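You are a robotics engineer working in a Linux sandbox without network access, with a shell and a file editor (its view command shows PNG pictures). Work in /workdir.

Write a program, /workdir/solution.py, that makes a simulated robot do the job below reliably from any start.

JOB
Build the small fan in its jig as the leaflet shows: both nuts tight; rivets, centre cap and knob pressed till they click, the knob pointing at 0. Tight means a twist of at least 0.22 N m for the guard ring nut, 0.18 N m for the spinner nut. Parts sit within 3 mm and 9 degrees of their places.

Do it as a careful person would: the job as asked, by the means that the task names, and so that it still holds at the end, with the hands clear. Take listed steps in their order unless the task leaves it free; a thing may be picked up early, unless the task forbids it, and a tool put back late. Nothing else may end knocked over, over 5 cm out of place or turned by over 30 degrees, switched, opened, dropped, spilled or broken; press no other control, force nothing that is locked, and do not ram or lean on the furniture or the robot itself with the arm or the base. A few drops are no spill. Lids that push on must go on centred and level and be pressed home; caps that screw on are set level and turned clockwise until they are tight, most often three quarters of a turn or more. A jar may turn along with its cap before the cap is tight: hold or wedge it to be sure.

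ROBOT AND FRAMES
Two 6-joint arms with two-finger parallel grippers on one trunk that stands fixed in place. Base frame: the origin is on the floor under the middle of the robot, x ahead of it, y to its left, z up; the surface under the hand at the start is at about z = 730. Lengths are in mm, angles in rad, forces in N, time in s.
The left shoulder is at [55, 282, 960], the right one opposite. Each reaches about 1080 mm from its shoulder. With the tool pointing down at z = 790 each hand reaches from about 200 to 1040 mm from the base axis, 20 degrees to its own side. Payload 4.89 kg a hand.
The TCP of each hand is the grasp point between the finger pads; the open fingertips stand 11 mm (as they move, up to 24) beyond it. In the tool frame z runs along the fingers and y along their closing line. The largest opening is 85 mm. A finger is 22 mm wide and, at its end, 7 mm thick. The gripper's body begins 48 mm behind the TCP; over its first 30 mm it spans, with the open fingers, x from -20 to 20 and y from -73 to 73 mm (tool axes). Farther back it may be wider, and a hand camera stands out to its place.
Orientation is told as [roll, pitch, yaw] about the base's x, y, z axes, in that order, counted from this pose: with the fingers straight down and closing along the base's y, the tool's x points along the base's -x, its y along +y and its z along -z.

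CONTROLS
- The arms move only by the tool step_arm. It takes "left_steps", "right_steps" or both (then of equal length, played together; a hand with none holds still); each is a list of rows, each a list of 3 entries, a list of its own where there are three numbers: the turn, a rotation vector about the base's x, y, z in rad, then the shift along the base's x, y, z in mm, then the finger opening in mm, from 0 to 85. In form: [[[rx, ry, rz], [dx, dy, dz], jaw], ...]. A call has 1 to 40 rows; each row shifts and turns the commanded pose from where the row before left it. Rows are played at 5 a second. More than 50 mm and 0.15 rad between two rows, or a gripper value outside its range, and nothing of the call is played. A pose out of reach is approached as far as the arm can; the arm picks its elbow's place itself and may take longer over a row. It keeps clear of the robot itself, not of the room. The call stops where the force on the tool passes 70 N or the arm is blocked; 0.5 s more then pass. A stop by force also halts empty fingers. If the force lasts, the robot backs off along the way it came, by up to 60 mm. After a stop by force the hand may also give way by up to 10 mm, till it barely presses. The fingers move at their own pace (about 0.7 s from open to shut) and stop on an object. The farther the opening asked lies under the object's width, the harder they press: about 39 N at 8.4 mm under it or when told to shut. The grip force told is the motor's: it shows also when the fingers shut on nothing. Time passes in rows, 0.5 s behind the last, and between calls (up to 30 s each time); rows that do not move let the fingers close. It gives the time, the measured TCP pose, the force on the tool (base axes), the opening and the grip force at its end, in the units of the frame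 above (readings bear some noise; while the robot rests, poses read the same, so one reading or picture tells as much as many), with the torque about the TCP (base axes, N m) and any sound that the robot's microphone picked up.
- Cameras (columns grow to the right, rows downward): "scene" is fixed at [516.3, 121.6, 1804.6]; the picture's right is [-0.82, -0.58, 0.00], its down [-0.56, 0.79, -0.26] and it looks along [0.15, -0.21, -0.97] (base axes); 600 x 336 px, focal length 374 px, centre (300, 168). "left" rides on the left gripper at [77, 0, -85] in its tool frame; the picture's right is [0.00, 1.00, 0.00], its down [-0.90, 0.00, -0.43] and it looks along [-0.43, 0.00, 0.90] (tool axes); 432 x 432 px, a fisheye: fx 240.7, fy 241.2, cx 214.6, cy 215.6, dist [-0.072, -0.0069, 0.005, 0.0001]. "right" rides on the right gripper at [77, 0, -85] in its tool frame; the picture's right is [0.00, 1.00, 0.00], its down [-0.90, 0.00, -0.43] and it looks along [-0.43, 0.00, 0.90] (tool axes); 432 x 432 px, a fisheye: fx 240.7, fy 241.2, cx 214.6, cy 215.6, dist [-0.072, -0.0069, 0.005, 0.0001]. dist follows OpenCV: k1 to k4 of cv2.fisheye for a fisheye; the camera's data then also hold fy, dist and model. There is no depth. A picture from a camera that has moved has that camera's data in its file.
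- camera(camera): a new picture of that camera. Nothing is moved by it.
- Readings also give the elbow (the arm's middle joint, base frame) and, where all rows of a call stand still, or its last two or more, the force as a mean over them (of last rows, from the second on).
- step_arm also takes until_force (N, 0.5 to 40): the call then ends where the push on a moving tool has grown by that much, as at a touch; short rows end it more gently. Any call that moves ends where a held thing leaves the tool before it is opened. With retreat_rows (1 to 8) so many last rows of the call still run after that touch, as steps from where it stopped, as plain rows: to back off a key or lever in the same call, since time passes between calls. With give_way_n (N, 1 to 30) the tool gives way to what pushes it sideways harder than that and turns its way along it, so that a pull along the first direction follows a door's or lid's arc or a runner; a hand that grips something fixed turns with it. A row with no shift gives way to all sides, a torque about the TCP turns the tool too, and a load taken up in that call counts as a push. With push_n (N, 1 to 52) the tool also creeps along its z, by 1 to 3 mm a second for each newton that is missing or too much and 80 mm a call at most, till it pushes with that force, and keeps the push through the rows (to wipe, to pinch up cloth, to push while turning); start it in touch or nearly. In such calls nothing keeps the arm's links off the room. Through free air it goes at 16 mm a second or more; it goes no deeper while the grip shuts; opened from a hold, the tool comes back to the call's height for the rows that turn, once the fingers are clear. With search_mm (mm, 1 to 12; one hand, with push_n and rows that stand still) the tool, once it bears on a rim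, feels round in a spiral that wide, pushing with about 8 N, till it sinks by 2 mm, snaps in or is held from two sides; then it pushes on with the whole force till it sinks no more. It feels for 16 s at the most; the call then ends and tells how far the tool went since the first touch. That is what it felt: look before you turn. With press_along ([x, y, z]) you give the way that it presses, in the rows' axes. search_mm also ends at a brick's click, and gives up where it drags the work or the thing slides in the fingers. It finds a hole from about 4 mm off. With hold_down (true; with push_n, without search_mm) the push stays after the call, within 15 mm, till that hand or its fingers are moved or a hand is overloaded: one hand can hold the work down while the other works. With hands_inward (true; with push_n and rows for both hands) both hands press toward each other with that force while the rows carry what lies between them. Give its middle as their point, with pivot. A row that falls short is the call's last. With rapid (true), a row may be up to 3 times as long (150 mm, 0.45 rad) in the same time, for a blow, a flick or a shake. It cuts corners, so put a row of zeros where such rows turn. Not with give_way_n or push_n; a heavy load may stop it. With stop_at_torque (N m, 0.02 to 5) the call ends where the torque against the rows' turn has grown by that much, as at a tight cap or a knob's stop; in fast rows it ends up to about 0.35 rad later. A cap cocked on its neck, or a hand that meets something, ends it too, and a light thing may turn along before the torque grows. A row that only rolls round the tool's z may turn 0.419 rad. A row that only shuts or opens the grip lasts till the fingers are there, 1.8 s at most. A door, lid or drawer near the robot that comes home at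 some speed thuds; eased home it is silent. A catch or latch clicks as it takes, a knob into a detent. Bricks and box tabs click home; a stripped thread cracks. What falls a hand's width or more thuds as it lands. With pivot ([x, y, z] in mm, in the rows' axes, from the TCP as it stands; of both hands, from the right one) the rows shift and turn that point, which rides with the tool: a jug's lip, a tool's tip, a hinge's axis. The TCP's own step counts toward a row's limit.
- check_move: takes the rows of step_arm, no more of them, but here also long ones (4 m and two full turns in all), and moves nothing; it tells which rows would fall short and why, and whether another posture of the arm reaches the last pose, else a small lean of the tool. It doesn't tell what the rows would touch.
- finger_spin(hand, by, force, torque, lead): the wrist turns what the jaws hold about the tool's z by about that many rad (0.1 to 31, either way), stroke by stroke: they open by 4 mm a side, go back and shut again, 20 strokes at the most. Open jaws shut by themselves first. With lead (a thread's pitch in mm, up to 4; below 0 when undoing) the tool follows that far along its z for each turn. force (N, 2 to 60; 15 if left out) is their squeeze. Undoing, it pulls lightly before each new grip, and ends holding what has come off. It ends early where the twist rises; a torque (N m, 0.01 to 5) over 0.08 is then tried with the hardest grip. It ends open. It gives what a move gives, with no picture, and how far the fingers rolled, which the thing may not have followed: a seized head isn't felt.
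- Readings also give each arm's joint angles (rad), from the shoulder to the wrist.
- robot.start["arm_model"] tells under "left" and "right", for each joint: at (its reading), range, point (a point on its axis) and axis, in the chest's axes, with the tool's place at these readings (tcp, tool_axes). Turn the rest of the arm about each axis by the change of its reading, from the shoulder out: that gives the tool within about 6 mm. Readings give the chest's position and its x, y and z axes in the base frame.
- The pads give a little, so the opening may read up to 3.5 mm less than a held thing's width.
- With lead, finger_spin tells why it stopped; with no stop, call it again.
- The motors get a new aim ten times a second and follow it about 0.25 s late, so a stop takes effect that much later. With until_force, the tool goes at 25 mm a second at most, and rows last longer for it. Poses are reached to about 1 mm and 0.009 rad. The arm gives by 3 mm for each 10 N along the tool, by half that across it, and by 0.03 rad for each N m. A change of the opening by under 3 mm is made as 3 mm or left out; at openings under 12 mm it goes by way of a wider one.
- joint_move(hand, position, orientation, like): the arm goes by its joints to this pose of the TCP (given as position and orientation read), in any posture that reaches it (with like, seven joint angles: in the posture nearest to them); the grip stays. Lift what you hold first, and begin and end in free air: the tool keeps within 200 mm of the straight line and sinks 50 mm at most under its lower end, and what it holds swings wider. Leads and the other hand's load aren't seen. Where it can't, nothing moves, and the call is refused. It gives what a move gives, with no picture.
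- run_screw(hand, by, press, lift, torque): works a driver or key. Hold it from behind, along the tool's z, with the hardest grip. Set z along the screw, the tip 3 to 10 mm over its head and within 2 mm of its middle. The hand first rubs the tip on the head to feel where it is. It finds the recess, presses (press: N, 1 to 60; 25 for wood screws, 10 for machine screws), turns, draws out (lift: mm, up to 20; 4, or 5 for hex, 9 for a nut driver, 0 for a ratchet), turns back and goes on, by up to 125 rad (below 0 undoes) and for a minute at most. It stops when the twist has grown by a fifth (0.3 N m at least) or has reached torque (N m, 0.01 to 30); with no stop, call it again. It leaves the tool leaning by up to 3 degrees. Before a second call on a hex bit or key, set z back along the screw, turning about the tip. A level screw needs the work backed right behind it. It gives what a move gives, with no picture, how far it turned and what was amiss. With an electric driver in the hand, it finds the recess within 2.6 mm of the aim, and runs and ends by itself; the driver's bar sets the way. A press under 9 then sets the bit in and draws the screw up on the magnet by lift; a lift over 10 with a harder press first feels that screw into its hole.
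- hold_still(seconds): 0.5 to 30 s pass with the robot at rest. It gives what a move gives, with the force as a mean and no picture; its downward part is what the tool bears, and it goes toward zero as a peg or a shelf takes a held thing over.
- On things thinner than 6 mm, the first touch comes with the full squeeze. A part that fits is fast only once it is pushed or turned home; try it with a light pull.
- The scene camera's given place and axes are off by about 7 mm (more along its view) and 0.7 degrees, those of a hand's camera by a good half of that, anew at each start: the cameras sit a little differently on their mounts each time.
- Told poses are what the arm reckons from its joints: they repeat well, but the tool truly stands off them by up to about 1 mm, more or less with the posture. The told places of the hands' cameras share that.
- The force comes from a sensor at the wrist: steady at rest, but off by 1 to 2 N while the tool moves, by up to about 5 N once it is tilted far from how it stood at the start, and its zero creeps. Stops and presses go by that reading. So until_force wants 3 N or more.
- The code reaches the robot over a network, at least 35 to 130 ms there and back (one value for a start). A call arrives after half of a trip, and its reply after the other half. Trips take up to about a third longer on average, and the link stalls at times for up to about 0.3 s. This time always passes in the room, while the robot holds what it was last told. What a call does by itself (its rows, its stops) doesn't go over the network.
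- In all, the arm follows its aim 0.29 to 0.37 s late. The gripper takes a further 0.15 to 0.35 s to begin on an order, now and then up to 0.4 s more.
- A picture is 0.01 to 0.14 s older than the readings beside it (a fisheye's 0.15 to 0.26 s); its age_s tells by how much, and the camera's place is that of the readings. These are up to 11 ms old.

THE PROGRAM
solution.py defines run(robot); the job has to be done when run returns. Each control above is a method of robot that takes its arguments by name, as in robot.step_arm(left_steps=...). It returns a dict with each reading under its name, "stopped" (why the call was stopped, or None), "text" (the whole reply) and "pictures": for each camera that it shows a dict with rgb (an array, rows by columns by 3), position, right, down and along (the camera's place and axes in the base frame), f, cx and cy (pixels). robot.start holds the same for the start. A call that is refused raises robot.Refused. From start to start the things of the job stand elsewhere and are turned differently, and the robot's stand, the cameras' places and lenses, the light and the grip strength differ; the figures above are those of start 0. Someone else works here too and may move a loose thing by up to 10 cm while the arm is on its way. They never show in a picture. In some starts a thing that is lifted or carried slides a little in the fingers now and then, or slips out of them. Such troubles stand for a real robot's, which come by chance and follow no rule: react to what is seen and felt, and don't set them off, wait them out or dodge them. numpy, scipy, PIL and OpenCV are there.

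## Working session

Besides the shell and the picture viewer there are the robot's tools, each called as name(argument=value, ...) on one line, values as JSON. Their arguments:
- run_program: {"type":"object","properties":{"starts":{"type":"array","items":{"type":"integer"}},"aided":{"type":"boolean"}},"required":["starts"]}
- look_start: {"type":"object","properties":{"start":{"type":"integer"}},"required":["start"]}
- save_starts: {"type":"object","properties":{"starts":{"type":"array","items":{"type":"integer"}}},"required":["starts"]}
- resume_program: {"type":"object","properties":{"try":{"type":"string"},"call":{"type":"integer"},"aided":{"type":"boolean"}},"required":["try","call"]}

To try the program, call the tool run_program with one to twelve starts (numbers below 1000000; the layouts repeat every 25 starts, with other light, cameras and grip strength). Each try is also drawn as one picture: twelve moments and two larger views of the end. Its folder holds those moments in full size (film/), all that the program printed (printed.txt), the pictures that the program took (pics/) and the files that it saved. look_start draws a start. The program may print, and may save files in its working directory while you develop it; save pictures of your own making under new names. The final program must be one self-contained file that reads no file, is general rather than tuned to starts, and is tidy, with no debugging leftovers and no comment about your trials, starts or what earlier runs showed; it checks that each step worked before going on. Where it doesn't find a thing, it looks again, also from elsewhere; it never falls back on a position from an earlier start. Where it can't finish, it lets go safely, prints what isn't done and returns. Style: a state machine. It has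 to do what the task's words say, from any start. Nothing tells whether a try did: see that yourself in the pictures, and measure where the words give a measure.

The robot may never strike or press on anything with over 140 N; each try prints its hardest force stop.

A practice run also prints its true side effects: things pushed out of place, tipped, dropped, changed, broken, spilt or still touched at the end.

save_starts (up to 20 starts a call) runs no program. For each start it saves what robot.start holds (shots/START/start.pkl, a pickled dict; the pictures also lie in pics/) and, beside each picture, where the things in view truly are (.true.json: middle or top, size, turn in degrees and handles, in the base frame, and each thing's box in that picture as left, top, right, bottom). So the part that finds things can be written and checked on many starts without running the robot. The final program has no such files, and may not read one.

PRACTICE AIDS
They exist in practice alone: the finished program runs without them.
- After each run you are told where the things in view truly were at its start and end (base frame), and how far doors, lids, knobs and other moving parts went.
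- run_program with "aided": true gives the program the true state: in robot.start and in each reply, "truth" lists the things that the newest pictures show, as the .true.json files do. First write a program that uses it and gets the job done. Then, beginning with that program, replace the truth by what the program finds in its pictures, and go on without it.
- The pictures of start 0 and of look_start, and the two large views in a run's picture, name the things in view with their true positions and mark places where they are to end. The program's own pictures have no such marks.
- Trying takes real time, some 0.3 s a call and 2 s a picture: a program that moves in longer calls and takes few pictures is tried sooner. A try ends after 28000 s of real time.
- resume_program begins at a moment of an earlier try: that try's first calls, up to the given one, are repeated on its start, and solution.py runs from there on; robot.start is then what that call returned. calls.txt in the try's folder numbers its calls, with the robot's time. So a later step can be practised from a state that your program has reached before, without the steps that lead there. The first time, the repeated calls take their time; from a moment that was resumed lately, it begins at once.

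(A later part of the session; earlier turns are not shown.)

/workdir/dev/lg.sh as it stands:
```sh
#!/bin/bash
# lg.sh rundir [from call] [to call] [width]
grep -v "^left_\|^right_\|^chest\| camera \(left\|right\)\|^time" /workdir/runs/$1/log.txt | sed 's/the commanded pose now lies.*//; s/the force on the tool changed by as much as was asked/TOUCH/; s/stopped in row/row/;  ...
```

```bash
cd /workdir && dev/lg.sh 023_start114 386 420 260
```

```text
#386 t858 R  1r d[0.0, 0.0, 0.0] j85 -> 646.6,-344.4,795.4 o -0.002,0.297,0 F 0.2,0.4,0.5 T -0.06,0.04,0.06 w 85.1/0 
#388 t860 R  8r d[-0.1, -78.2, 0.0] j85 -> 646.4,-423,795.5 o -0.002,0.297,0.002 F -0.2,0.3,0.4 T -0.03,-0.02,0.07 w 85.1/0 
EXAM choose_grasp 0.95 rivet@[-149.8, -377.6, 22.7] t1 err[0.4, 0.4, -0.4] truetilt 0 dyaw 0
STATE choose_grasp n 389 t860
PLAN right cost 0.02 w 14 open 28 pick 1/-3 put 0/14 seat
STATE pick n 389 t860
#390 t863 R  1r d[0.0, 0.0, 0.0] j28 -> 646.4,-422.9,795.5 o -0.002,0.297,0.002 F -0.2,0.4,0.5 T -0.04,-0.04,0.08 w 27.9/0 
#391 t866 R  10r d[-28.3, 37.8, 9.2] j28 -> 618.1,-385.6,804.7 o -0.009,-0.013,-0.23 F -0.1,0.3,0.3 T -0.05,-0.04,0.03 w 27.9/0 
FIT pick [392] share 0.50 [-0.96, 0.18, -0.05, -0.0, -0.0, 0.0]
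FIT pick [392] share 0.50 [-0.98, 0.12, -0.05, -0.0, -0.0, 0.0]
#393 t867 R  4r d[-1.0, 0.2, -10.0] j28 -> 616.4,-385.2,794.8 o -0.005,-0.019,-0.23 F 0.3,0.6,0.2 T -0.09,0.05,0.02 w 27.9/0 
#394 t869 R  5r d[0.2, 0.0, -0.1] j28 -> 616.5,-385.2,795 o -0.005,-0.019,-0.234 F -0.3,0.4,0.7 T -0.03,-0.06,0 w 27.9/0 
#395 t871 R  8r d[0.2, 0.0, -14.1] j28 {'until_force': 5.0}-> 617,-385.1,781.1 o -0.005,-0.019,-0.234 F 0.2,0.1,0.6 T -0.01,0.06,0.03 w 27.9/0 
#396 t873 R  1r d[0.0, 0.0, 0.0] j0 -> 617,-385.1,781 o -0.005,-0.019,-0.234 F -0.2,0,0.7 T 0.02,0.01,0.03 w 13.7/46 
#397 t875 R  8r d[0.0, 0.0, 32.0] j0 -> 617.4,-384.8,813.3 o -0.005,-0.019,-0.234 F -0.1,0.2,0.1 T -0.01,-0.03,0 w 13.7/47 
STATE carry n 397 t875
#398 t880 R  18r d[67.1, 289.8, 98.8] j0 -> 684.1,-95.5,911.5 o 0.005,0,0.522 F -0.1,0.2,0.8 T -0.01,0,0.02 w 13.7/47 
FIT in_hand [399] share 0.35 [0.67, -0.04, -0.04, 0.0, -0.0, -0.0]
FIT follow_fan [399] share 0.50 [0.23, 1.51, 0.37, 0.0, 0.0, 0.0]
FIT follow_fan [399] share 0.57 [-0.27, 0.02, 0.28, 0.0, 0.0, 0.0]
HELD rivet@[-83.2, -87.5, 153.0] t0 err[-0.2, -0.4, -1.1] truetilt 1 dyaw 0 vs plan [-0.68, -0.36, 0.55, 0.0, -0.0, 0.0]
STATE insert n 399 t880
#400 t881 R  3r d[-0.2, 1.3, -5.0] j0 -> 684.1,-94.1,906.1 o -0.004,0.003,0.53 F 0,0.3,0.8 T 0,0.01,0.02 w 13.7/47 
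#401 t884 R  13r d[0.0, 0.0, -18.5] j0 {'until_force': 4.0}-> 683.6,-94.7,894.7 o -0.004,0.003,0.53 F -0.3,0.4,0.4 T -0.04,-0.03,0.04 w 13.7/46 row 11: TOUCH; 
#402 t885 R  3r d[-2.3, 1.1, 0.0] j0 {'until_force': 9.0}-> 683.2,-94.1,895.4 o -0.007,0,0.531 F 2.4,-1.7,0.9 T -0.09,-0.11,0.05 w 13.7/47 
   off aim [ 1.5 -1.1  0.7] [-0.003, -0.006, 0.002]
#403 t886 R  6r d[0.0, 0.0, -6.0] j0 {'until_force': 4.0}-> 683.2,-94,895.2 o -0.01,0,0.531 F 0.7,-1.5,1 T -0.16,0,0.03 w 13.7/47 row 4: TOUCH; 
#404 t888 R  3r d[-2.2, 0.5, 0.0] j0 {'until_force': 9.0}-> 681.8,-93.3,895.9 o -0.009,0.002,0.529 F 4.7,-3.4,0.7 T -0.18,-0.21,0.01 w 13.7/47 
   off aim [ 2.3 -0.8  0.7] [-0.006, -0.006, 0.0]
#405 t889 R  6r d[0.0, 0.0, -6.0] j0 {'until_force': 4.0}-> 681.7,-94.1,895.5 o -0.007,0.002,0.529 F 3.1,-2.6,0.6 T -0.09,-0.14,0.04 w 13.7/46 row 4: TOUCH; 
SETBACK insert 405 it stands 5.0 mm above its seat
STATE recover n 405 t889
#406 t891 R  4r d[0.0, 0.0, 0.0] j0 -> 681.7,-93.7,895.8 o -0.009,0.003,0.529 F 3.2,-4.1,0.6 T -0.17,-0.19,0.03 w 13.7/47 
   off aim [ 2.2 -1.2  0.3] [-0.007, -0.005, 0.0]
#407 t893 R  7r d[0.0, 0.0, 26.0] j0 -> 679.7,-92.1,921.7 o 0,0.005,0.529 F 0,0.1,0.6 T 0.02,0.01,0 w 13.7/46 
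STATE carry n 407 t893
#408 t895 R  8r d[4.4, -1.7, -10.1] j0 -> 684.2,-94.3,911.7 o 0,0.005,0.529 F 0.1,0.3,0.4 T -0.05,0.02,0.03 w 13.1/47 
FIT in_hand [409] share 0.00 [0.0, 0.0, 0.0, -0.0, 0.0, 0.0]
FIT follow_fan [409] share 0.40 [-0.48, 2.36, 0.15, 0.0, 0.0, -0.0]
FIT follow_fan [409] share 0.57 [0.08, 0.49, 0.06, 0.0, 0.0, 0.0]
HELD rivet@[-83.1, -86.5, 153.2] t0 err[-0.2, -0.4, 2.1] truetilt 1 dyaw 0 vs plan [-0.68, -0.36, 0.55, 0.0, -0.0, 0.0]
STATE insert n 409 t895
#410 t897 R  3r d[-3.5, 6.0, -5.0] j0 -> 680.3,-88.1,906.9 o 0,0.005,0.494 F 0.1,-0.6,0.5 T 0.11,0.02,0.04 w 13.1/47 
#411 t898 R  13r d[0.0, 0.0, -18.5] j0 {'until_force': 4.0}-> 680.3,-88.1,904.1 o 0,0.005,0.494 F -0.3,0.1,0.9 T 0.01,-0.07,0 w 13.1/47 row 4: TOUCH; 
#412 t916 R  7r d[0.0, 0.0, 0.0] j0 {'push_n': 8.0, 'press_along': [0, 0, -1], 'search_mm': 3.5}-> 678.5,-87.3,903.7 o -0.005,0.002,0.487 F 0.8,-2.3,10.6 T -0.12,-0.03,0.01 w 13.1/47 the right tool went since the first touch: [-1.7, 1.2, -0.2]
   off aim [-2.   0.8 -0.4] [-0.003, -0.004, -0.006]
#413 t917 R  5r d[0.0, 0.0, 0.0] j0 {'push_n': 2.0, 'press_along': [0, 0, -1]}-> 678.5,-86.2,903.8 o -0.002,0,0.487 F 2.1,-0.5,2.2 T -0.08,-0.16,0.01 w 13.1/46 
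   off aim [-2.   1.9 -0.3] [0.0, -0.005, -0.006]
SETBACK insert 413 it stands 13.3 mm above its seat
STATE recover n 413 t917
#414 t919 R  4r d[0.0, 0.0, 0.0] j0 -> 678.5,-86.2,903.8 o -0.002,0,0.487 F 2.1,-0.5,2.4 T -0.09,-0.13,0.02 w 13.1/47 
#415 t921 R  7r d[0.0, 0.0, 26.0] j0 -> 677.9,-85.8,928.9 o -0.002,0.002,0.494 F -0.2,0.3,-0.1 T -0.02,-0.03,-0.01 w 13.1/47 
STATE put_back n 415 t921
STATE lay_down n 415 t921
#416 t925 R  18r d[-60.7, -298.9, -130.3] j0 -> 616.8,-385,799.1 o -0.002,-0.009,-0.229 F 0.2,-0.1,0.5 T 0.03,0.05,0.02 w 13.1/48 
FIT in_hand [417] share 0.40 [-2.05, -0.21, -0.36, -0.0, 0.0, -0.0]
#418 t927 R  3r d[2.3, 0.2, -3.6] j0 -> 619.8,-384.7,795.3 o -0.002,-0.009,-0.229 F -0.4,0.3,0.3 T -0.03,-0.05,0.03 w 13.1/47 
#419 t928 R  12r d[0.0, 0.0, -18.0] j0 {'until_force': 4.0}-> 619.9,-384.7,795 o -0.002,-0.009,-0.229 F -0.3,0.5,1.2 T -0.03,-0.02,0.02 w 13.1/47 row 3: TOUCH; 
#420 t929 R  1r d[0.0, 0.0, 0.0] j22 -> 619.9,-384.7,794.9 o -0.002,-0.009,-0.229 F -0.3,0.3,0.4 T -0.03,-0.05,0.02 w 22/0 
```

```bash
cd /workdir && dev/lg.sh 023_start102 305 335 260
```

```text
#306 t748 R  1r d[0.0, 0.0, 0.0] j28 -> 703.1,-383.5,795.2 o 0,0.299,0 F -0.6,1.3,-1 T -0.16,-0.03,0.06 w 28.5/0 
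#307 t751 R  13r d[-31.5, 41.7, 11.7] j28 -> 671.5,-341.5,807.1 o -0.009,-0.405,-0.139 F 0.1,1.3,-0.4 T -0.16,0.01,-0.08 w 28.5/0 
FIT pick [308] share 0.43 [-0.45, 0.43, -0.06, 0.0, -0.0, -0.0]
FIT pick [308] share 0.31 [-0.61, -0.31, -0.07, -0.0, -0.0, 0.0]
#309 t752 R  4r d[-0.5, 0.3, -10.1] j28 -> 671.5,-341.3,797 o -0.009,-0.405,-0.139 F -0.1,0.9,-0.8 T -0.1,-0.04,-0.04 w 28.5/0 
#310 t754 R  7r d[-0.1, 0.0, -14.0] j28 {'until_force': 5.0}-> 671.6,-341.4,783.7 o -0.009,-0.405,-0.139 F -0.3,0.8,-0.6 T -0.08,-0.04,-0.03 w 28.5/0 
#311 t756 R  1r d[0.0, 0.0, 0.0] j0 -> 671.5,-341.6,783.9 o -0.009,-0.405,-0.139 F -0.1,0,-0.2 T -0.14,-0.04,-0.04 w 13.5/38 
#312 t758 R  8r d[0.0, 0.0, 32.0] j0 -> 670.9,-341.1,814.8 o -0.003,-0.401,-0.143 F -0.3,1.4,-1 T -0.16,-0.06,-0.07 w 13.5/39 
STATE carry n 312 t758
#313 t763 R  21r d[285.2, 250.3, 99.1] j0 -> 955.9,-91.3,914.4 o 0.004,-0.402,-0.002 F -0.3,1.1,-0.7 T -0.13,-0.04,-0.05 w 13.5/39 
FIT in_hand [314] share 0.64 [0.59, 0.07, 0.18, 0.0, -0.0, -0.0]
FIT follow_fan [314] share 0.50 [0.36, 0.54, 0.03, -0.0, -0.0, 0.01]
FIT follow_fan [314] share 0.51 [-0.05, -0.01, -0.02, -0.0, 0.0, 0.0]
HELD rivet@[89.4, -84.1, 153.4] t1 err[0.9, -0.1, -0.5] truetilt 1 dyaw 0 vs plan [0.12, 0.07, 0.49, -0.0, -0.0, 0.0]
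STATE insert n 314 t763
#315 t765 R  3r d[1.0, 1.6, -5.2] j0 -> 957.1,-89,908.5 o 0,-0.391,0.014 F -0.2,1.2,-1.1 T -0.13,-0.07,-0.07 w 13.5/39 
#316 t768 R  13r d[0.0, 0.0, -18.5] j0 {'until_force': 4.0}-> 956.6,-90.1,896.9 o 0,-0.391,0.014 F 0.5,1.5,-0.2 T -0.21,0,-0.08 w 13.5/39 row 12: TOUCH; 
#317 t769 R  5r d[-3.7, -3.0, 0.0] j0 {'until_force': 9.0}-> 954.7,-91.8,897.4 o 0.002,-0.394,0.014 F 2.5,2.8,-0.1 T -0.22,-0.15,-0.11 w 13.5/38 
   off aim [1.2 0.5 0.5] [0.004, 0.0, 0.002]
#318 t771 R  6r d[0.0, 0.0, -6.0] j0 {'until_force': 4.0}-> 954.6,-91.8,897.2 o 0.002,-0.398,0.014 F 1,2.3,-1 T -0.23,-0.01,-0.11 w 13.5/38 row 5: TOUCH; 
#319 t772 R  3r d[-2.0, -1.3, 0.0] j0 {'until_force': 9.0}-> 952.8,-93.9,898 o -0.002,-0.398,0.014 F 4.5,1,-1.2 T -0.22,-0.15,-0.09 w 13.5/38 
   off aim [ 1.3 -0.3  0.8] [0.0, -0.004, 0.0]
#320 t774 R  6r d[0.0, 0.0, -6.0] j0 {'until_force': 4.0}-> 952.7,-93.9,897.9 o -0.002,-0.4,0.014 F 0.9,1.7,-0.3 T -0.22,0.02,-0.1 w 13.5/39 row 4: TOUCH; 
#321 t775 R  1r d[-0.2, 0.9, 0.0] j0 {'until_force': 9.0}-> 952.8,-93.8,898 o -0.005,-0.396,0.014 F 4.1,0.7,-1.2 T -0.23,-0.18,-0.09 w 13.5/39 
   off aim [ 1.5 -1.1  0.1] [-0.003, -0.002, -0.001]
#322 t776 R  6r d[0.0, 0.0, -6.0] j0 {'until_force': 4.0}-> 952.9,-93.7,897.9 o -0.007,-0.392,0.014 F 2.9,0.1,-0.7 T -0.27,-0.15,-0.09 w 13.5/38 row 4: TOUCH; 
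SETBACK insert 322 it stands 4.9 mm above its seat
STATE recover n 322 t776
#323 t778 R  4r d[0.0, 0.0, 0.0] j0 -> 952.7,-93.7,898 o -0.006,-0.396,0.014 F 3.6,0.4,-0.9 T -0.29,-0.19,-0.1 w 13.5/39 
   off aim [ 1.4 -1.   0.1] [-0.004, -0.002, -0.001]
#324 t780 R  7r d[0.0, 0.0, 26.0] j0 -> 951.4,-92.7,923.5 o -0.003,-0.391,0.014 F -0.4,1.6,-1.8 T -0.19,-0.12,-0.1 w 13.5/38 
STATE carry n 324 t780
#325 t782 R  8r d[5.8, 3.3, -9.8] j0 -> 956.9,-89.3,913.4 o -0.002,-0.398,0.014 F 0.1,1.2,-0.7 T -0.12,-0.02,-0.06 w 13.5/38 
FIT in_hand [326] share 0.64 [0.36, 0.38, 0.06, 0.0, -0.0, -0.0]
FIT follow_fan [326] share 0.45 [-0.66, -0.97, -0.29, -0.0, 0.0, -0.02]
FIT follow_fan [326] share 0.46 [0.08, 0.02, -0.16, -0.0, 0.0, -0.0]
HELD rivet@[90.5, -81.9, 152.5] t0 err[1.1, 1.1, -0.5] truetilt 1 dyaw 0 vs plan [-0.25, 0.45, 0.57, -0.0, -0.01, 0.01]
STATE insert n 326 t782
#327 t784 R  3r d[-2.4, -3.2, -4.9] j0 -> 954.8,-92.7,909.1 o -0.003,-0.391,-0.004 F -0.2,1,-0.8 T -0.11,-0.04,-0.05 w 13.5/38 
#328 t787 R  13r d[0.0, 0.0, -18.5] j0 {'until_force': 4.0}-> 954.8,-93.3,894.2 o -0.003,-0.391,-0.004 F 0.1,1.5,0.2 T -0.3,-0.02,-0.12 w 13.5/39 row 13: TOUCH; 
#329 t788 R  3r d[-2.3, 0.0, 0.0] j0 {'until_force': 9.0}-> 953.7,-93.5,894 o -0.005,-0.398,-0.004 F 5.8,0.9,-1.2 T -0.33,-0.12,-0.13 w 13.5/39 
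   off aim [ 1.3 -0.9 -0.2] [-0.001, -0.007, -0.0]
#330 t790 R  6r d[0.0, 0.0, -6.0] j0 {'until_force': 4.0}-> 953.5,-93.5,893.9 o -0.005,-0.401,-0.004 F 4,0.7,-0.2 T -0.26,-0.06,-0.1 w 13.5/39 row 4: TOUCH; 
#331 t792 R  1r d[0.0, 0.0, 0.0] j22 -> 953.6,-93.5,893.9 o -0.007,-0.401,-0.004 F 1.1,2.4,-0.9 T -0.29,0.11,-0.12 w 22.5/0 
   off aim [ 1.2 -0.9 -0. ] [-0.003, -0.01, -0.001]
#332 t794 R  7r d[0.0, 0.0, 26.0] j22 -> 952.4,-92.6,919.9 o -0.009,-0.393,-0.003 F 0.8,1.5,-0.9 T -0.17,0.07,-0.09 w 22.5/0 
STATE press_home n 332 t794
#333 t797 R  11r d[4.5, -0.7, -9.6] j0 -> 956.8,-93.3,910 o 0,-0.361,0.26 F -0.1,1.6,-0.6 T -0.16,-0.03,-0.08 w 0/29 
#334 t799 R  9r d[0.0, 0.0, -13.0] j0 {'until_force': 4.0}-> 956.9,-93.2,901.7 o 0,-0.361,0.26 F -0.3,1.8,0 T -0.17,-0.09,-0.08 w 0/29 row 9: TOUCH; 
#335 t801 R  7r d[0.0, 0.0, 0.0] j0 {'push_n': 30.0, 'press_along': [0, 0, -1]}-> 957,-93.5,900 o -0.002,-0.375,0.262 F -2.7,0.6,28.8 T -0.24,0.14,-0.08 w 0/29 heard: snap
   off aim [ 0.1 -0.2 -1.7] [0.002, -0.014, -0.0]
```

```bash
cd /workdir && for s in 101 102 103 108 111 114 115 121; do echo == $s; grep "^DONE" runs/023_start$s/log.txt | awk '$2==0||$2==1||$2==6||$2==7||$2==8||$2==9||$2==10||$2==11' | sed 's/@.*fan/ fan/' | cut -c1-110; done
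```

```text
== 101
DONE 0 t127 basket fan [-0.  0.] 0.0 [([684.0, -8.0, 800.0], -90.0)]
DONE 1 t280 guard ring nut fan [0.1 0.3] 90.6 [([683.0, -9.0, 800.0], -90.0)]
DONE 6 t669 spinner nut fan [-0.1  0.8] 90.8 [([683.0, -8.0, 800.0], -90.0)]
DONE 7 t717 grille fan [-0.1  0.8] 90.8 [([683.0, -8.0, 800.0], -90.0)]
DONE 8 t773 rivet fan [ 1.1 -0.7] 90.4 [([683.0, -9.0, 800.0], -90.0)]
DONE 9 t840 rivet fan [ 1.7 -1.1] 89.9 [([683.0, -9.0, 800.0], -90.0)]
DONE 10 t902 rivet fan [ 1.8 -0.2] 89.9 [([684.0, -9.0, 800.0], -90.0)]
DONE 11 t989 rivet fan [ 2.5 -0.6] 89.9 [([684.0, -9.0, 800.0], -90.0)]
== 102
DONE 0 t137 basket fan [-0.  0.] 0.0 [([784.0, -8.0, 800.0], -90.0)]
DONE 1 t295 guard ring nut fan [1.2 0.8] 91.5 [([785.0, -8.0, 800.0], -89.0)]
DONE 6 t690 spinner nut fan [1.7 0.1] 91.4 [([785.0, -8.0, 800.0], -89.0)]
DONE 7 t737 grille fan [1.7 0.1] 91.4 [([785.0, -8.0, 800.0], -89.0)]
DONE 8 t812 rivet fan [ 1.2 -0.1] 90.7 [([785.0, -9.0, 800.0], -90.0)]
DONE 9 t880 rivet fan [ 1.5 -1.3] 90.5 [([785.0, -8.0, 800.0], -90.0)]
DONE 10 t1015 rivet fan [ 0.6 -1.1] 90.2 [([784.0, -8.0, 800.0], -91.0)]
DONE 11 t1129 rivet fan [ 0.8 -1.3] 90.1 [([784.0, -8.0, 800.0], -91.0)]
== 103
DONE 0 t135 basket fan [0. 0.] 0.0 [([734.0, -8.0, 800.0], -90.0)]
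DONE 1 t284 guard ring nut fan [0.5 1.2] 91.3 [([734.0, -8.0, 800.0], -89.0)]
DONE 6 t622 spinner nut fan [1.2 1.3] 91.2 [([735.0, -7.0, 800.0], -89.0)]
DONE 7 t668 grille fan [1.2 1.3] 91.2 [([735.0, -7.0, 800.0], -89.0)]
DONE 8 t726 rivet fan [ 1. -0.] 90.5 [([735.0, -8.0, 800.0], -90.0)]
DONE 9 t796 rivet fan [1.3 0.1] 90.3 [([735.0, -7.0, 800.0], -90.0)]
DONE 10 t929 rivet fan [-0.  -2.4] 89.5 [([734.0, -8.0, 800.0], -91.0)]
DONE 11 t1026 rivet fan [1.3 0.2] 90.1 [([734.0, -7.0, 800.0], -90.0)]
== 108
DONE 0 t128 basket fan [-0.  0.] 0.0 [([634.0, -108.0, 800.0], -90.0)]
DONE 1 t278 guard ring nut fan [-0.9 -0.1] 90.7 [([633.0, -109.0, 800.0], -90.0)]
DONE 6 t633 spinner nut fan [-0.2 -0. ] 90.7 [([633.0, -109.0, 800.0], -89.0)]
DONE 7 t680 grille fan [-0.2 -0. ] 90.7 [([633.0, -109.0, 800.0], -89.0)]
DONE 8 t737 rivet fan [ 0.5 -0.8] 90.5 [([633.0, -109.0, 800.0], -90.0)]
DONE 9 t791 rivet fan [ 0.2 -0.6] 90.6 [([633.0, -109.0, 800.0], -90.0)]
DONE 10 t847 rivet fan [ 1.  -0.2] 90.4 [([633.0, -109.0, 800.0], -90.0)]
DONE 11 t958 rivet fan [ 1.3 -0.1] 90.4 [([634.0, -109.0, 800.0], -90.0)]
== 111
DONE 0 t170 basket fan [0. 0.] 0.0 [([734.0, -8.0, 800.0], -90.0)]
DONE 1 t317 guard ring nut fan [ 0.3 -0.2] 90.8 [([734.0, -9.0, 800.0], -90.0)]
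DONE 6 t666 spinner nut fan [1. 0.] 90.1 [([735.0, -8.0, 800.0], -90.0)]
DONE 7 t711 grille fan [1. 0.] 90.1 [([735.0, -8.0, 800.0], -90.0)]
DONE 8 t766 rivet fan [ 2.5 -0.2] 89.9 [([735.0, -8.0, 800.0], -90.0)]
DONE 9 t832 rivet fan [ 1.6 -0.5] 89.7 [([734.0, -8.0, 800.0], -91.0)]
DONE 10 t956 rivet fan [ 1.9 -0.3] 89.9 [([735.0, -8.0, 800.0], -91.0)]
DONE 11 t1069 rivet fan [ 2.1 -0.5] 89.8 [([735.0, -8.0, 800.0], -91.0)]
== 114
DONE 0 t159 basket fan [0. 0.] 0.0 [([684.0, -8.0, 800.0], -90.0)]
DONE 1 t306 guard ring nut fan [0.8 0. ] 92.0 [([684.0, -8.0, 800.0], -89.0)]
DONE 6 t672 spinner nut fan [ 1.5 -0.4] 91.7 [([684.0, -8.0, 800.0], -90.0)]
DONE 7 t727 grille fan [ 1.5 -0.4] 91.7 [([684.0, -8.0, 800.0], -90.0)]
DONE 8 t782 rivet fan [ 1.9 -1.8] 90.7 [([684.0, -8.0, 800.0], -91.0)]
DONE 9 t845 rivet fan [ 1.6 -1.7] 90.8 [([684.0, -8.0, 800.0], -91.0)]
DONE 10 t1224 rivet fan [ 1.9 -2.3] 90.1 [([683.0, -8.0, 800.0], -91.0)]
DONE 11 t1355 rivet fan [ 1.5 -2.7] 90.0 [([684.0, -8.0, 800.0], -91.0)]
== 115
DONE 0 t166 basket fan [0. 0.] 0.0 [([784.0, -8.0, 800.0], -90.0)]
DONE 1 t339 guard ring nut fan [0.3 1. ] 90.7 [([784.0, -8.0, 800.0], -89.0)]
DONE 6 t756 spinner nut fan [0.4 2. ] 91.3 [([784.0, -8.0, 800.0], -89.0)]
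DONE 7 t799 grille fan [0.4 2. ] 91.3 [([784.0, -8.0, 800.0], -89.0)]
DONE 8 t858 rivet fan [0.8 1. ] 90.5 [([784.0, -8.0, 800.0], -90.0)]
DONE 9 t929 rivet fan [0.5 0.8] 90.3 [([784.0, -7.0, 800.0], -90.0)]
DONE 10 t991 rivet fan [0.6 1.7] 90.4 [([784.0, -7.0, 800.0], -90.0)]
DONE 11 t1114 rivet fan [1.1 0.9] 90.4 [([784.0, -7.0, 800.0], -90.0)]
== 121
DONE 0 t142 basket fan [0. 0.] 0.0 [([784.0, -58.0, 800.0], -90.0)]
DONE 1 t308 guard ring nut fan [-0.4  0.5] -179.5 [([783.0, -59.0, 800.0], -90.0)]
DONE 6 t703 spinner nut fan [-0.3  0.8] -179.5 [([783.0, -59.0, 800.0], -90.0)]
DONE 7 t743 grille fan [-0.3  0.8] -179.5 [([783.0, -59.0, 800.0], -90.0)]
DONE 8 t801 rivet fan [-0.2  1.2] -179.5 [([783.0, -59.0, 800.0], -90.0)]
DONE 9 t873 rivet fan [1.1 1.3] 179.7 [([783.0, -58.0, 800.0], -90.0)]
DONE 10 t936 rivet fan [0.8 1.8] -180.0 [([784.0, -58.0, 800.0], -90.0)]
DONE 11 t1042 rivet fan [1.7 1.4] -179.8 [([784.0, -58.0, 800.0], -90.0)]
```

```bash
cd /workdir && dev/lg.sh 023_start114 420 540 200 | grep -v "^   off aim" | cut -c1-170 | grep -v "^FIT pick\|^STATE" | head -120
```

```text
#420 t929 R  1r d[0.0, 0.0, 0.0] j22 -> 619.9,-384.7,794.9 o -0.002,-0.009,-0.229 F -0.3,0.3,0.4 T -0.03,-0.05,0.02 w 22/0 
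#421 t932 R  7r d[0.0, 0.0, 26.0] j22 -> 619.5,-384.6,821 o -0.002,-0.009,-0.229 F -0.4,0.6,0.1 T -0.07,-0.03,0.01 w 22/0 
#422 t934 R  9r d[26.6, 39.6, -11.8] j22 -> 646.5,-344.8,809.2 o 0.002,0.3,0 F -0.1,0.5,0.9 T -0.04,-0.02,0.04 w 22/0 
#423 t936 R  1r d[0.0, 0.0, 0.0] j85 -> 646.5,-344.8,809.3 o 0.002,0.3,0 F -0.4,0.6,0.7 T -0.05,-0.07,0.04 w 85.1/0 
#425 t938 R  7r d[-0.1, -78.0, 0.0] j85 -> 646.1,-423.3,809.1 o 0.002,0.3,0 F -0.3,0.8,0.8 T -0.09,-0.04,0.06 w 85.1/0 
EXAM find 2.00 rivet@[-145.4, -379.9, 41.8] t91 err[16.8, -1.8, 12.7] truetilt 91 dyaw 0
#427 t941 R  8r d[-16.1, -1.5, -11.6] j85 -> 630,-424.7,797.5 o 0.002,0.3,0 F -0.6,0.4,0.5 T -0.04,-0.09,0.04 w 85.1/0 
#429 t944 R  9r d[0.0, 78.0, 0.0] j85 -> 629.6,-346.3,797.4 o 0.002,0.3,0 F 0.4,0.5,0.6 T -0.03,0.06,0.05 w 85.1/0 
EXAM choose_grasp 0.72 rivet@[-160.6, -378.3, 28.8] t92 err[1.6, -0.2, -0.4] truetilt 91 dyaw 0
PLAN right cost 0.34 w 6 open 20 pick 0/12 put 47/-77 left hand
#431 t947 R  1r d[0.0, 0.0, 0.0] j20 -> 629.7,-346.3,797.4 o 0.002,0.3,0 F 0.4,0.5,0.4 T -0.03,0.07,0.04 w 19.6/0 
#432 t950 R  9r d[-9.8, -39.2, 4.5] j20 -> 620.2,-385.7,801.8 o -0.002,0.001,0.036 F -0.3,0.2,0.2 T 0.01,-0.02,0.04 w 19.2/0 
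#434 t951 R  4r d[-0.1, 0.3, -10.0] j20 -> 620.1,-385.7,791.9 o -0.002,0.004,0.056 F -0.4,0.3,0.5 T -0.04,-0.03,-0.01 w 19.2/0 
#435 t953 R  7r d[0.0, 0.1, -14.0] j20 {'until_force': 5.0}-> 620.2,-385.7,778.3 o -0.002,0.004,0.056 F -0.1,0.4,0.8 T -0.03,0,0 w 19.2/0 
#436 t955 R  1r d[0.0, 0.0, 0.0] j0 -> 620.1,-385.6,778.4 o -0.002,0.004,0.056 F -0.2,0.2,0.9 T 0,0,0.01 w 6.1/45 
#437 t957 R  8r d[0.0, 0.0, 32.0] j0 -> 620.1,-385.6,809.8 o -0.002,0.002,0.056 F -0.1,0.8,0.2 T -0.11,0,-0.02 w 6.1/45 
#438 t962 R  21r d[48.0, 182.9, 117.8] j0 -> 668.5,-201.9,927.7 o 0,0.815,-1.571 F 1.8,-0.7,2.8 T -0.26,0.26,0.24 w 6.1/45 
FIT in_hand [439] share 0.60 [0.49, 0.55, 0.27, -0.0, 0.0, -0.0]
#440 t968 L  27r d[149.9, -567.0, -52.8] j28 -> 669.8,-94.8,1006.7 o -0.002,-0.784,-1.576 F 1.1,0.4,0.1 T -0.02,0.09,-0.04 w 27.6/0 
#441 t970 L  5r d[-0.4, -42.4, -42.3] j28 -> 669.2,-137.4,964.3 o -0.002,-0.784,-1.576 F 1.1,0.6,0.2 T -0.03,0.08,-0.04 w 27.6/0 
#442 t971 L  4r d[0.0, -11.3, -11.2] j28 -> 669.4,-148.5,953.2 o 0,-0.784,-1.576 F 1.1,0.7,0.3 T -0.04,0.08,-0.03 w 27.6/0 
#443 t974 L  7r d[-0.1, -9.9, -9.8] j28 {'until_force': 5.0}-> 669.3,-158.6,943.6 o -0.002,-0.784,-1.576 F 1.1,0,0.6 T 0.07,0.08,-0.04 w 27.6/0 
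#444 t975 L  1r d[0.0, 0.0, 0.0] j0 -> 669,-158.7,943.6 o -0.004,-0.784,-1.576 F -0.7,0.3,0.3 T 0,0.1,-0.05 w 13.7/46 
#445 t976 R  1r d[0.0, 0.0, 0.0] j20 -> 668.7,-202.4,927.7 o 0,0.815,-1.572 F 2,0.3,3.2 T -0.4,0.29,0.26 w 19.9/0 
#446 t978 L  8r d[0.4, 42.4, 42.4] j0 -> 669.9,-115.7,985.7 o -0.002,-0.784,-1.576 F 0.9,-0.1,0 T 0.01,0.05,-0.04 w 13.7/47 
#447 t983 R  19r d[-148.2, -135.5, 132.3] j20 -> 519.9,-337.6,1060.8 o 0.002,0.002,0.002 F 0.1,0.7,-0.1 T -0.06,0.03,0.03 w 19.9/0 
#448 t989 L  26r d[11.4, 27.7, -74.9] j0 -> 680.5,-88.5,910.7 o -0.004,-0.002,0.524 F 0.1,0.3,-0.8 T -0.05,0.02,0.01 w 13.7/47 
FIT in_hand [449] share 0.35 [0.37, 0.51, 0.05, 0.0, -0.0, 0.0]
FIT follow_fan [449] share 0.45 [-0.13, -2.27, -0.15, -0.0, -0.0, -0.01]
FIT follow_fan [449] share 0.55 [0.45, -1.7, 0.33, 0.0, 0.0, -0.01]
HELD rivet@[-86.9, -80.2, 152.8] t0 err[-1.0, -0.1, -0.3] truetilt 0 dyaw 0 vs plan [-0.57, 0.25, -0.05, -0.0, -0.0, -0.0]
#450 t990 L  3r d[2.1, -6.4, -5.0] j0 -> 683.4,-94.9,905.5 o -0.002,0.005,0.548 F -0.3,0.1,-0.6 T -0.02,-0.03,0.01 w 13.7/47 
#451 t993 L  13r d[0.0, 0.0, -18.5] j0 {'until_force': 4.0}-> 682.6,-95.9,896.5 o 0,0.009,0.548 F -2.3,-1.5,-0.6 T 0.03,0.08,0 w 13.7/47 row 9: TOUCH; 
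#452 t994 L  2r d[-0.6, 1.8, 0.0] j0 {'until_force': 9.0}-> 681.7,-94.2,897.2 o -0.004,0.009,0.548 F -1.4,-2.6,-0.8 T -0.12,0.07,0 w 13.7/47 
#453 t996 L  6r d[0.0, 0.0, -6.0] j0 {'until_force': 4.0}-> 681.8,-94.4,894.9 o -0.005,0.012,0.546 F -1.9,-3,0.7 T -0.12,0.11,0.01 w 13.7/47 row 6: TOUCH; 
SETBACK insert 453 it stands 5.0 mm above its seat
#454 t997 L  4r d[0.0, 0.0, 0.0] j0 -> 681.7,-94.4,895.1 o -0.004,0.005,0.547 F -2.1,-3.1,0.5 T -0.13,0.13,0 w 13.7/47 
#455 t999 L  7r d[0.0, 0.0, 26.0] j0 -> 682.7,-92.7,921.1 o 0,0.002,0.546 F -0.2,0.3,-0.8 T -0.04,-0.03,0 w 13.7/46 
#456 t1002 L  8r d[0.5, -1.8, -10.1] j0 -> 683,-94.7,910.9 o -0.002,0.002,0.546 F -0.1,0,0 T -0.01,-0.03,0.02 w 13.7/47 
FIT in_hand [457] share 0.35 [-0.34, -0.09, -0.13, 0.0, -0.0, 0.0]
FIT follow_fan [457] share 0.63 [-0.47, 0.16, 0.22, 0.0, 0.0, 0.0]
FIT follow_fan [457] share 0.61 [-0.16, -0.01, 0.16, 0.0, 0.0, 0.0]
HELD rivet@[-84.9, -86.5, 152.9] t0 err[-1.0, -0.4, -0.3] truetilt 1 dyaw 0 vs plan [-0.24, 0.35, 0.08, -0.0, -0.0, -0.0]
#458 t1003 L  3r d[0.2, 0.0, -4.9] j0 -> 683.1,-94.7,905.7 o -0.002,0.002,0.546 F -0.1,0.4,-0.3 T -0.05,-0.01,0.01 w 13.7/47 
#459 t1006 L  13r d[0.0, 0.0, -18.5] j0 {'until_force': 4.0}-> 682.4,-95.3,896.7 o -0.002,0.002,0.546 F -0.1,-0.3,-0.7 T -0.04,0.08,0.01 w 13.7/47 row 9: TOUCH; 
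#460 t1007 L  2r d[-0.4, 1.2, 0.0] j0 {'until_force': 9.0}-> 681.8,-94.5,897.3 o -0.002,0.005,0.547 F -2.1,-2.3,-0.2 T -0.11,0.08,0.01 w 13.7/47 
#461 t1008 L  6r d[0.0, 0.0, -6.0] j0 {'until_force': 4.0}-> 682,-94.7,895.1 o 0,0.003,0.547 F -2.2,-1.2,-0.1 T -0.06,0.08,0.01 w 13.7/47 row 6: TOUCH; 
SETBACK insert 461 it stands 5.1 mm above its seat
#462 t1010 L  4r d[0.0, 0.0, 0.0] j0 -> 682.1,-94.5,895.2 o -0.002,0.005,0.547 F -2.2,-2.8,0 T -0.09,0.09,0 w 13.7/47 
#463 t1012 L  7r d[0.0, 0.0, 26.0] j0 -> 682.7,-93.2,920.8 o 0,0.002,0.546 F 0,0,-0.9 T 0,0,-0.01 w 13.7/47 
#464 t1016 L  16r d[14.3, -70.8, -124.0] j0 -> 697.3,-164.4,797.1 o -0.002,0.005,0.789 F -0.2,0,-0.6 T -0.01,-0.04,0.02 w 13.7/48 
FIT in_hand [465] share 0.30 [-0.21, 0.31, -0.04, 0.0, 0.0, 0.0]
#466 t1017 L  3r d[0.0, 0.0, -4.0] j0 -> 697.3,-164.4,793 o 0.006,0,0.789 F 0.1,0.2,-0.3 T -0.02,0.02,0.01 w 13.7/47 
#467 t1020 L  12r d[0.0, 0.0, -18.0] j0 {'until_force': 4.0}-> 697.6,-164.5,778.8 o 0.006,0,0.789 F 0,0.3,0.7 T -0.05,-0.01,0.02 w 13.7/47 row 12: TOUCH; 
#468 t1022 L  1r d[0.0, 0.0, 0.0] j22 -> 697.6,-164.4,778.8 o 0.006,0,0.789 F 0.2,0.1,-0.2 T 0,0.03,0.02 w 22/0 
#469 t1024 L  7r d[0.0, 0.0, 26.0] j22 -> 697.4,-164.3,804.6 o 0.006,0,0.789 F 0,0.1,-0.9 T -0.01,0,-0.01 w 22.4/0 
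#470 t1031 L  33r d[-177.3, 636.5, 255.3] j22 -> 519.8,472.3,1060.2 o 0.002,0,-0.002 F -0.3,0,-0.6 T 0.01,-0.06,0.01 w 22.4/0 
#471 t1035 R  17r d[199.1, 133.5, -212.9] j20 -> 719.3,-204.2,847.4 o 0.004,0.307,0.004 F -0.1,0.3,0 T 0,0,0.03 w 19.9/0 
#472 t1037 R  1r d[0.0, 0.0, 0.0] j85 -> 719.3,-204.2,847.5 o 0.004,0.307,0.004 F -0.2,0.5,0.1 T -0.03,-0.03,0.03 w 85.1/0 
#474 t1040 R  10r d[-10.4, 80.9, 71.2] j85 -> 708.5,-123.1,919.2 o 0.002,0.304,0.002 F 0.1,0.6,0.6 T -0.05,0.02,0.05 w 85.1/0 
EXAM choose_grasp 0.58 rivet@[-68.2, -153.4, 21.3] t177 err[1.8, 2.8, 0.1] truetilt 0 dyaw 0
PLAN right cost 0.41 w 14 open 28 pick 3/43 put 63/-23 board
#476 t1043 R  1r d[0.0, 0.0, 0.0] j28 -> 708.5,-123.1,919.3 o 0.002,0.304,0.002 F 0,0.6,0.9 T -0.06,0,0.06 w 27.9/0 
#477 t1048 R  19r d[-13.3, -43.7, -129.8] j28 -> 695.2,-167,789 o 0.005,-0.049,0.918 F -0.4,0.2,0.2 T 0.01,-0.05,0.03 w 27.9/0 
#479 t1050 R  4r d[3.0, 3.0, -10.0] j28 -> 697.6,-163.7,778.8 o 0,-0.056,0.918 F 0.1,0.3,0.2 T -0.05,0,0.02 w 27.9/0 
#480 t1051 R  5r d[0.2, -0.1, 0.0] j28 -> 698.5,-163.5,779 o -0.007,-0.049,0.92 F 0.1,0.2,0.4 T -0.02,0.01,0.02 w 27.9/0 
#481 t1054 R  8r d[0.0, -0.2, -14.0] j28 {'until_force': 5.0}-> 698.3,-164.1,764.8 o -0.007,-0.049,0.92 F -0.6,0.4,0.4 T -0.05,-0.1,0.02 w 27.9/0 
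#482 t1055 R  1r d[0.0, 0.0, 0.0] j0 -> 698.4,-164.1,764.8 o -0.007,-0.049,0.92 F -0.6,0.5,0.3 T -0.05,-0.09,0.02 w 13.7/46 
#483 t1057 R  8r d[0.0, 0.0, 32.0] j0 -> 698.6,-164.2,797.3 o -0.007,-0.049,0.92 F 0.3,0.7,0 T -0.1,0.05,-0.01 w 13.7/47 
#484 t1063 R  25r d[8.4, -9.6, -16.0] j0 -> 706.5,-174,780.8 o 0,1.092,-0.785 F 1.4,0.6,2.8 T -0.29,-0.06,0.26 w 13.7/47 
FIT in_hand [485] share 0.20 [-0.15, -0.01, 0.09, -0.0, -0.0, -0.0]
#486 t1065 R  3r d[0.1, 0.1, -4.0] j0 -> 706.8,-174.1,776.7 o 0,1.092,-0.785 F 1.6,0.9,2.7 T -0.3,-0.03,0.31 w 13.7/47 
#487 t1068 R  12r d[0.0, 0.0, -18.0] j0 {'until_force': 4.0}-> 707.2,-173.8,760.3 o 0,1.092,-0.785 F 1.2,1.3,2.8 T -0.33,-0.05,0.31 w 13.7/47 row 12: TOUCH; 
#488 t1070 R  1r d[0.0, 0.0, 0.0] j22 -> 707.2,-173.8,760.2 o 0,1.092,-0.785 F 1.4,1.4,2.5 T -0.32,-0.02,0.33 w 21.7/0 
#489 t1072 R  7r d[0.0, 0.0, 26.0] j22 -> 706.9,-173.8,786.1 o 0,1.092,-0.785 F 1.9,0.5,1.8 T -0.19,0.06,0.3 w 21.7/0 
#490 t1075 R  15r d[8.8, -30.6, 60.7] j22 -> 716.1,-204.3,846.9 o 0.002,0.305,0 F -0.2,0.8,-0.1 T -0.07,0,0.03 w 21.7/0 
#491 t1077 R  1r d[0.0, 0.0, 0.0] j85 -> 716.1,-204.3,846.9 o 0.003,0.305,0 F -0.3,0.7,0.2 T -0.07,-0.03,0.03 w 85.1/0 
#493 t1080 R  10r d[-10.5, 81.0, 71.2] j85 -> 705.3,-123.3,918 o 0.002,0.302,0 F 0.2,0.6,0.6 T -0.06,0.01,0.06 w 85.1/0 
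EXAM choose_grasp 0.81 rivet@[-65.0, -162.2, 21.0] t179 err[3.0, -3.1, 4.8] truetilt 91 dyaw 0
PLAN right cost 0.40 w 14 open 28 pick 1/37 put 63/-23 board
#495 t1083 R  1r d[0.0, 0.0, 0.0] j28 -> 705.2,-123.3,918 o 0.002,0.302,0 F 0.3,0.6,0.5 T -0.07,0.03,0.07 w 27.9/0 
#496 t1087 R  16r d[-7.2, -50.9, -129.2] j28 -> 698,-174.6,788.7 o -0.017,0.002,0.817 F 0.5,0.2,0.3 T -0.01,0.08,0.04 w 27.9/0 
#498 t1089 R  3r d[0.2, -0.7, -10.0] j28 -> 698,-174.6,778.7 o -0.017,0.002,0.817 F 0.1,0.2,0.3 T 0,-0.01,0.04 w 27.9/0 
#499 t1091 R  7r d[0.3, -0.3, -13.9] j28 {'until_force': 5.0}-> 698.7,-175.2,765.2 o -0.017,0.002,0.817 F -0.2,0.2,0.3 T -0.02,-0.03,0.01 w 27.9/0 
#500 t1092 R  1r d[0.0, 0.0, 0.0] j0 -> 698.8,-175.2,765.2 o -0.017,0.002,0.817 F -0.1,0.1,0.3 T -0.02,-0.01,0.02 w 23.9/47 
SETBACK pick 500 the fingers are 23.9 mm apart, not on the part
#501 t1094 R  4r d[0.0, 0.0, 0.0] j0 -> 698.7,-175.2,765.2 o -0.017,0.002,0.817 F -0.2,0.2,0.3 T -0.03,-0.02,0.03 w 23.9/47 
#502 t1095 R  1r d[0.0, 0.0, 0.0] j28 -> 698.7,-175.2,765.3 o -0.017,0.002,0.817 F -0.1,0.1,0.4 T -0.01,-0.01,0.02 w 27.6/0 
#503 t1097 R  7r d[0.0, 0.0, 26.0] j28 -> 698.3,-175.2,790.8 o -0.017,0.002,0.817 F -0.5,0.3,-0.1 T 0,-0.08,-0.01 w 27.6/0 
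#504 t1101 R  14r d[-172.4, -64.8, -0.4] j28 -> 525.9,-239.9,790.6 o -0.006,0.3,0.002 F 0.2,0.1,0.2 T 0,0.02,0.04 w 27.6/0 
#505 t1102 R  1r d[0.0, 0.0, 0.0] j85 -> 525.9,-240,790.6 o -0.006,0.3,0.002 F 0.1,0.4,0.4 T -0.02,0,0.04 w 85.1/0 
#507 t1105 R  8r d[0.0, -81.1, -0.1] j85 -> 525.6,-320.7,790.3 o -0.004,0.299,0.002 F 0.4,0.8,0.4 T -0.08,0.05,0.06 w 85.1/0 
EXAM find 0.51 rivet@[-266.0, -277.2, 7.2] t90 err[-201.8, -114.2, -8.9] truetilt 91 dyaw 0
#509 t1108 R  9r d[73.4, -55.1, -6.2] j85 -> 599.4,-376.4,784.3 o -0.004,0.299,0.002 F -0.1,0.4,-0.1 T -0.03,0,0.05 w 85.1/0 
#511 t1110 R  8r d[-0.1, -50.9, -0.1] j85 -> 599.4,-427.5,784.1 o -0.004,0.299,0.002 F 0.6,0.3,0.8 T 0,0.03,0.04 w 85.1/0 
EXAM choose_grasp 0.63 rivet@[-197.6, -411.4, 12.6] t180 err[0.7, -0.4, 0.5] truetilt 180 dyaw 0
PLAN right cost 0.47 w 14 open 28 pick 0/108 put 63/22 board
#513 t1114 R  1r d[0.0, 0.0, 0.0] j28 -> 599.4,-427.4,784.1 o 0,0.299,0.004 F 0.6,0.3,0.1 T 0.01,0.08,0.03 w 28.3/0 
#514 t1119 R  22r d[-28.5, 1.2, -3.6] j28 -> 570.7,-425.8,780.6 o -0.004,-0.009,1.605 F -0.4,0.4,0.4 T -0.04,-0.08,0.02 w 28.3/0 
#516 t1120 R  4r d[0.2, 1.3, -10.0] j28 -> 570.6,-424.7,770.9 o -0.004,-0.009,1.605 F -0.1,0.1,0.7 T 0.01,-0.01,0.03 w 28.3/0 
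#517 t1123 R  8r d[0.2, 0.0, -14.1] j28 {'until_force': 5.0}-> 571.4,-424.8,756.4 o -0.004,-0.009,1.605 F 0.8,0.2,0.7 T 0.01,0.11,0.03 w 28.3/0 
#518 t1124 R  1r d[0.0, 0.0, 0.0] j0 -> 571.4,-424.8,756.4 o -0.004,-0.009,1.605 F 0.9,0.4,0.8 T -0.02,0.1,0.02 w 13.7/46 
#519 t1127 R  8r d[0.0, 0.0, 32.0] j0 -> 571,-424.6,788.1 o -0.004,-0.009,1.605 F 0.4,0,0 T 0.01,0.05,-0.01 w 13.7/47 
#520 t1131 R  19r d[135.9, 45.5, -7.6] j0 -> 707,-379.1,781.3 o 0,1.092,0.782 F -0.1,2.6,-1.6 T -0.2,0.12,0.28 w 13.7/46 
FIT in_hand [521] share 0.90 [0.87, -0.06, -1.1, 0.0, -0.01, -0.0]
#522 t1133 R  3r d[-0.8, 0.1, -3.0] j0 -> 706.6,-379,778 o 0.012,1.1,0.801 F -0.4,2.6,-1.5 T -0.17,0.12,0.31 w 13.7/47 
#523 t1136 R  12r d[0.0, 0.0, -18.0] j0 {'until_force': 4.0}-> 706.8,-378.7,761.6 o 0.011,1.1,0.801 F -0.3,2.5,-1.7 T -0.21,0.16,0.28 w 13.7/47 row 12: TOUCH; 
#524 t1137 R  1r d[0.0, 0.0, 0.0] j22 -> 706.8,-378.7,761.6 o 0.012,1.1,0.801 F -0.1,2.6,-1.7 T -0.19,0.13,0.29 w 22.4/0 
#525 t1139 R  7r d[0.0, 0.0, 26.0] j22 -> 706,-379.2,787.5 o 0.012,1.1,0.801 F -0.4,2.8,-1.8 T -0.23,0.12,0.32 w 22.4/0 
#526 t1144 R  17r d[18.9, 30.7, -4.0] j22 -> 725,-348.4,783.3 o -0.001,0.3,-0.005 F 0.6,0.7,0.3 T -0.05,0.07,0.06 w 22.4/0 
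#527 t1145 R  1r d[0.0, 0.0, 0.0] j85 -> 725,-348.4,783.4 o -0.001,0.3,-0.005 F 0.5,0.7,0.6 T -0.06,0.04,0.06 w 85.1/0 
#529 t1148 R  8r d[0.0, -72.0, 0.1] j85 -> 725.2,-420.6,783.2 o 0,0.3,0.003 F 0.5,-0.3,0.1 T 0.09,0.05,0.03 w 85.1/0 
EXAM choose_grasp 0.78 rivet@[-63.7, -373.5, 16.4] t91 err[0.5, 0.7, 0.3] truetilt 91 dyaw 0
PLAN right cost 0.38 w 6 open 20 pick 0/52 put 46/-78 left hand
#531 t1151 R  1r d[0.0, 0.0, 0.0] j20 -> 725.2,-420.6,783.3 o 0,0.3,0.003 F 0.3,-0.2,0.4 T 0.07,0.02,0.03 w 19.2/0 
#532 t1154 R  14r d[-11.6, 47.8, 6.2] j20 -> 713.7,-372.5,790.1 o 0,0,0.77 F 0.2,0.6,0.3 T -0.07,0.04,0.03 w 19.2/0 
#534 t1156 R  4r d[0.0, -0.5, -10.2] j20 -> 713.8,-373.5,780 o 0,0,0.779 F 0.6,0.6,-0.3 T -0.05,0.09,0.04 w 19.2/0 
#535 t1158 R  8r d[-0.1, 0.1, -14.2] j20 {'until_force': 5.0}-> 713.9,-373.5,765.6 o 0,0,0.779 F 0.1,0.1,0.2 T 0.02,0.02,0.02 w 19.2/0 
#536 t1160 R  1r d[0.0, 0.0, 0.0] j0 -> 713.9,-373.6,765.6 o 0,0,0.779 F 0.2,0.1,0.1 T 0.01,0.03,0.02 w 6.1/45 
#537 t1162 R  8r d[0.0, 0.0, 32.0] j0 -> 713.7,-373.4,797.2 o 0,0,0.779 F -0.4,0.5,-0.4 T -0.04,-0.04,0 w 6.1/44 
```

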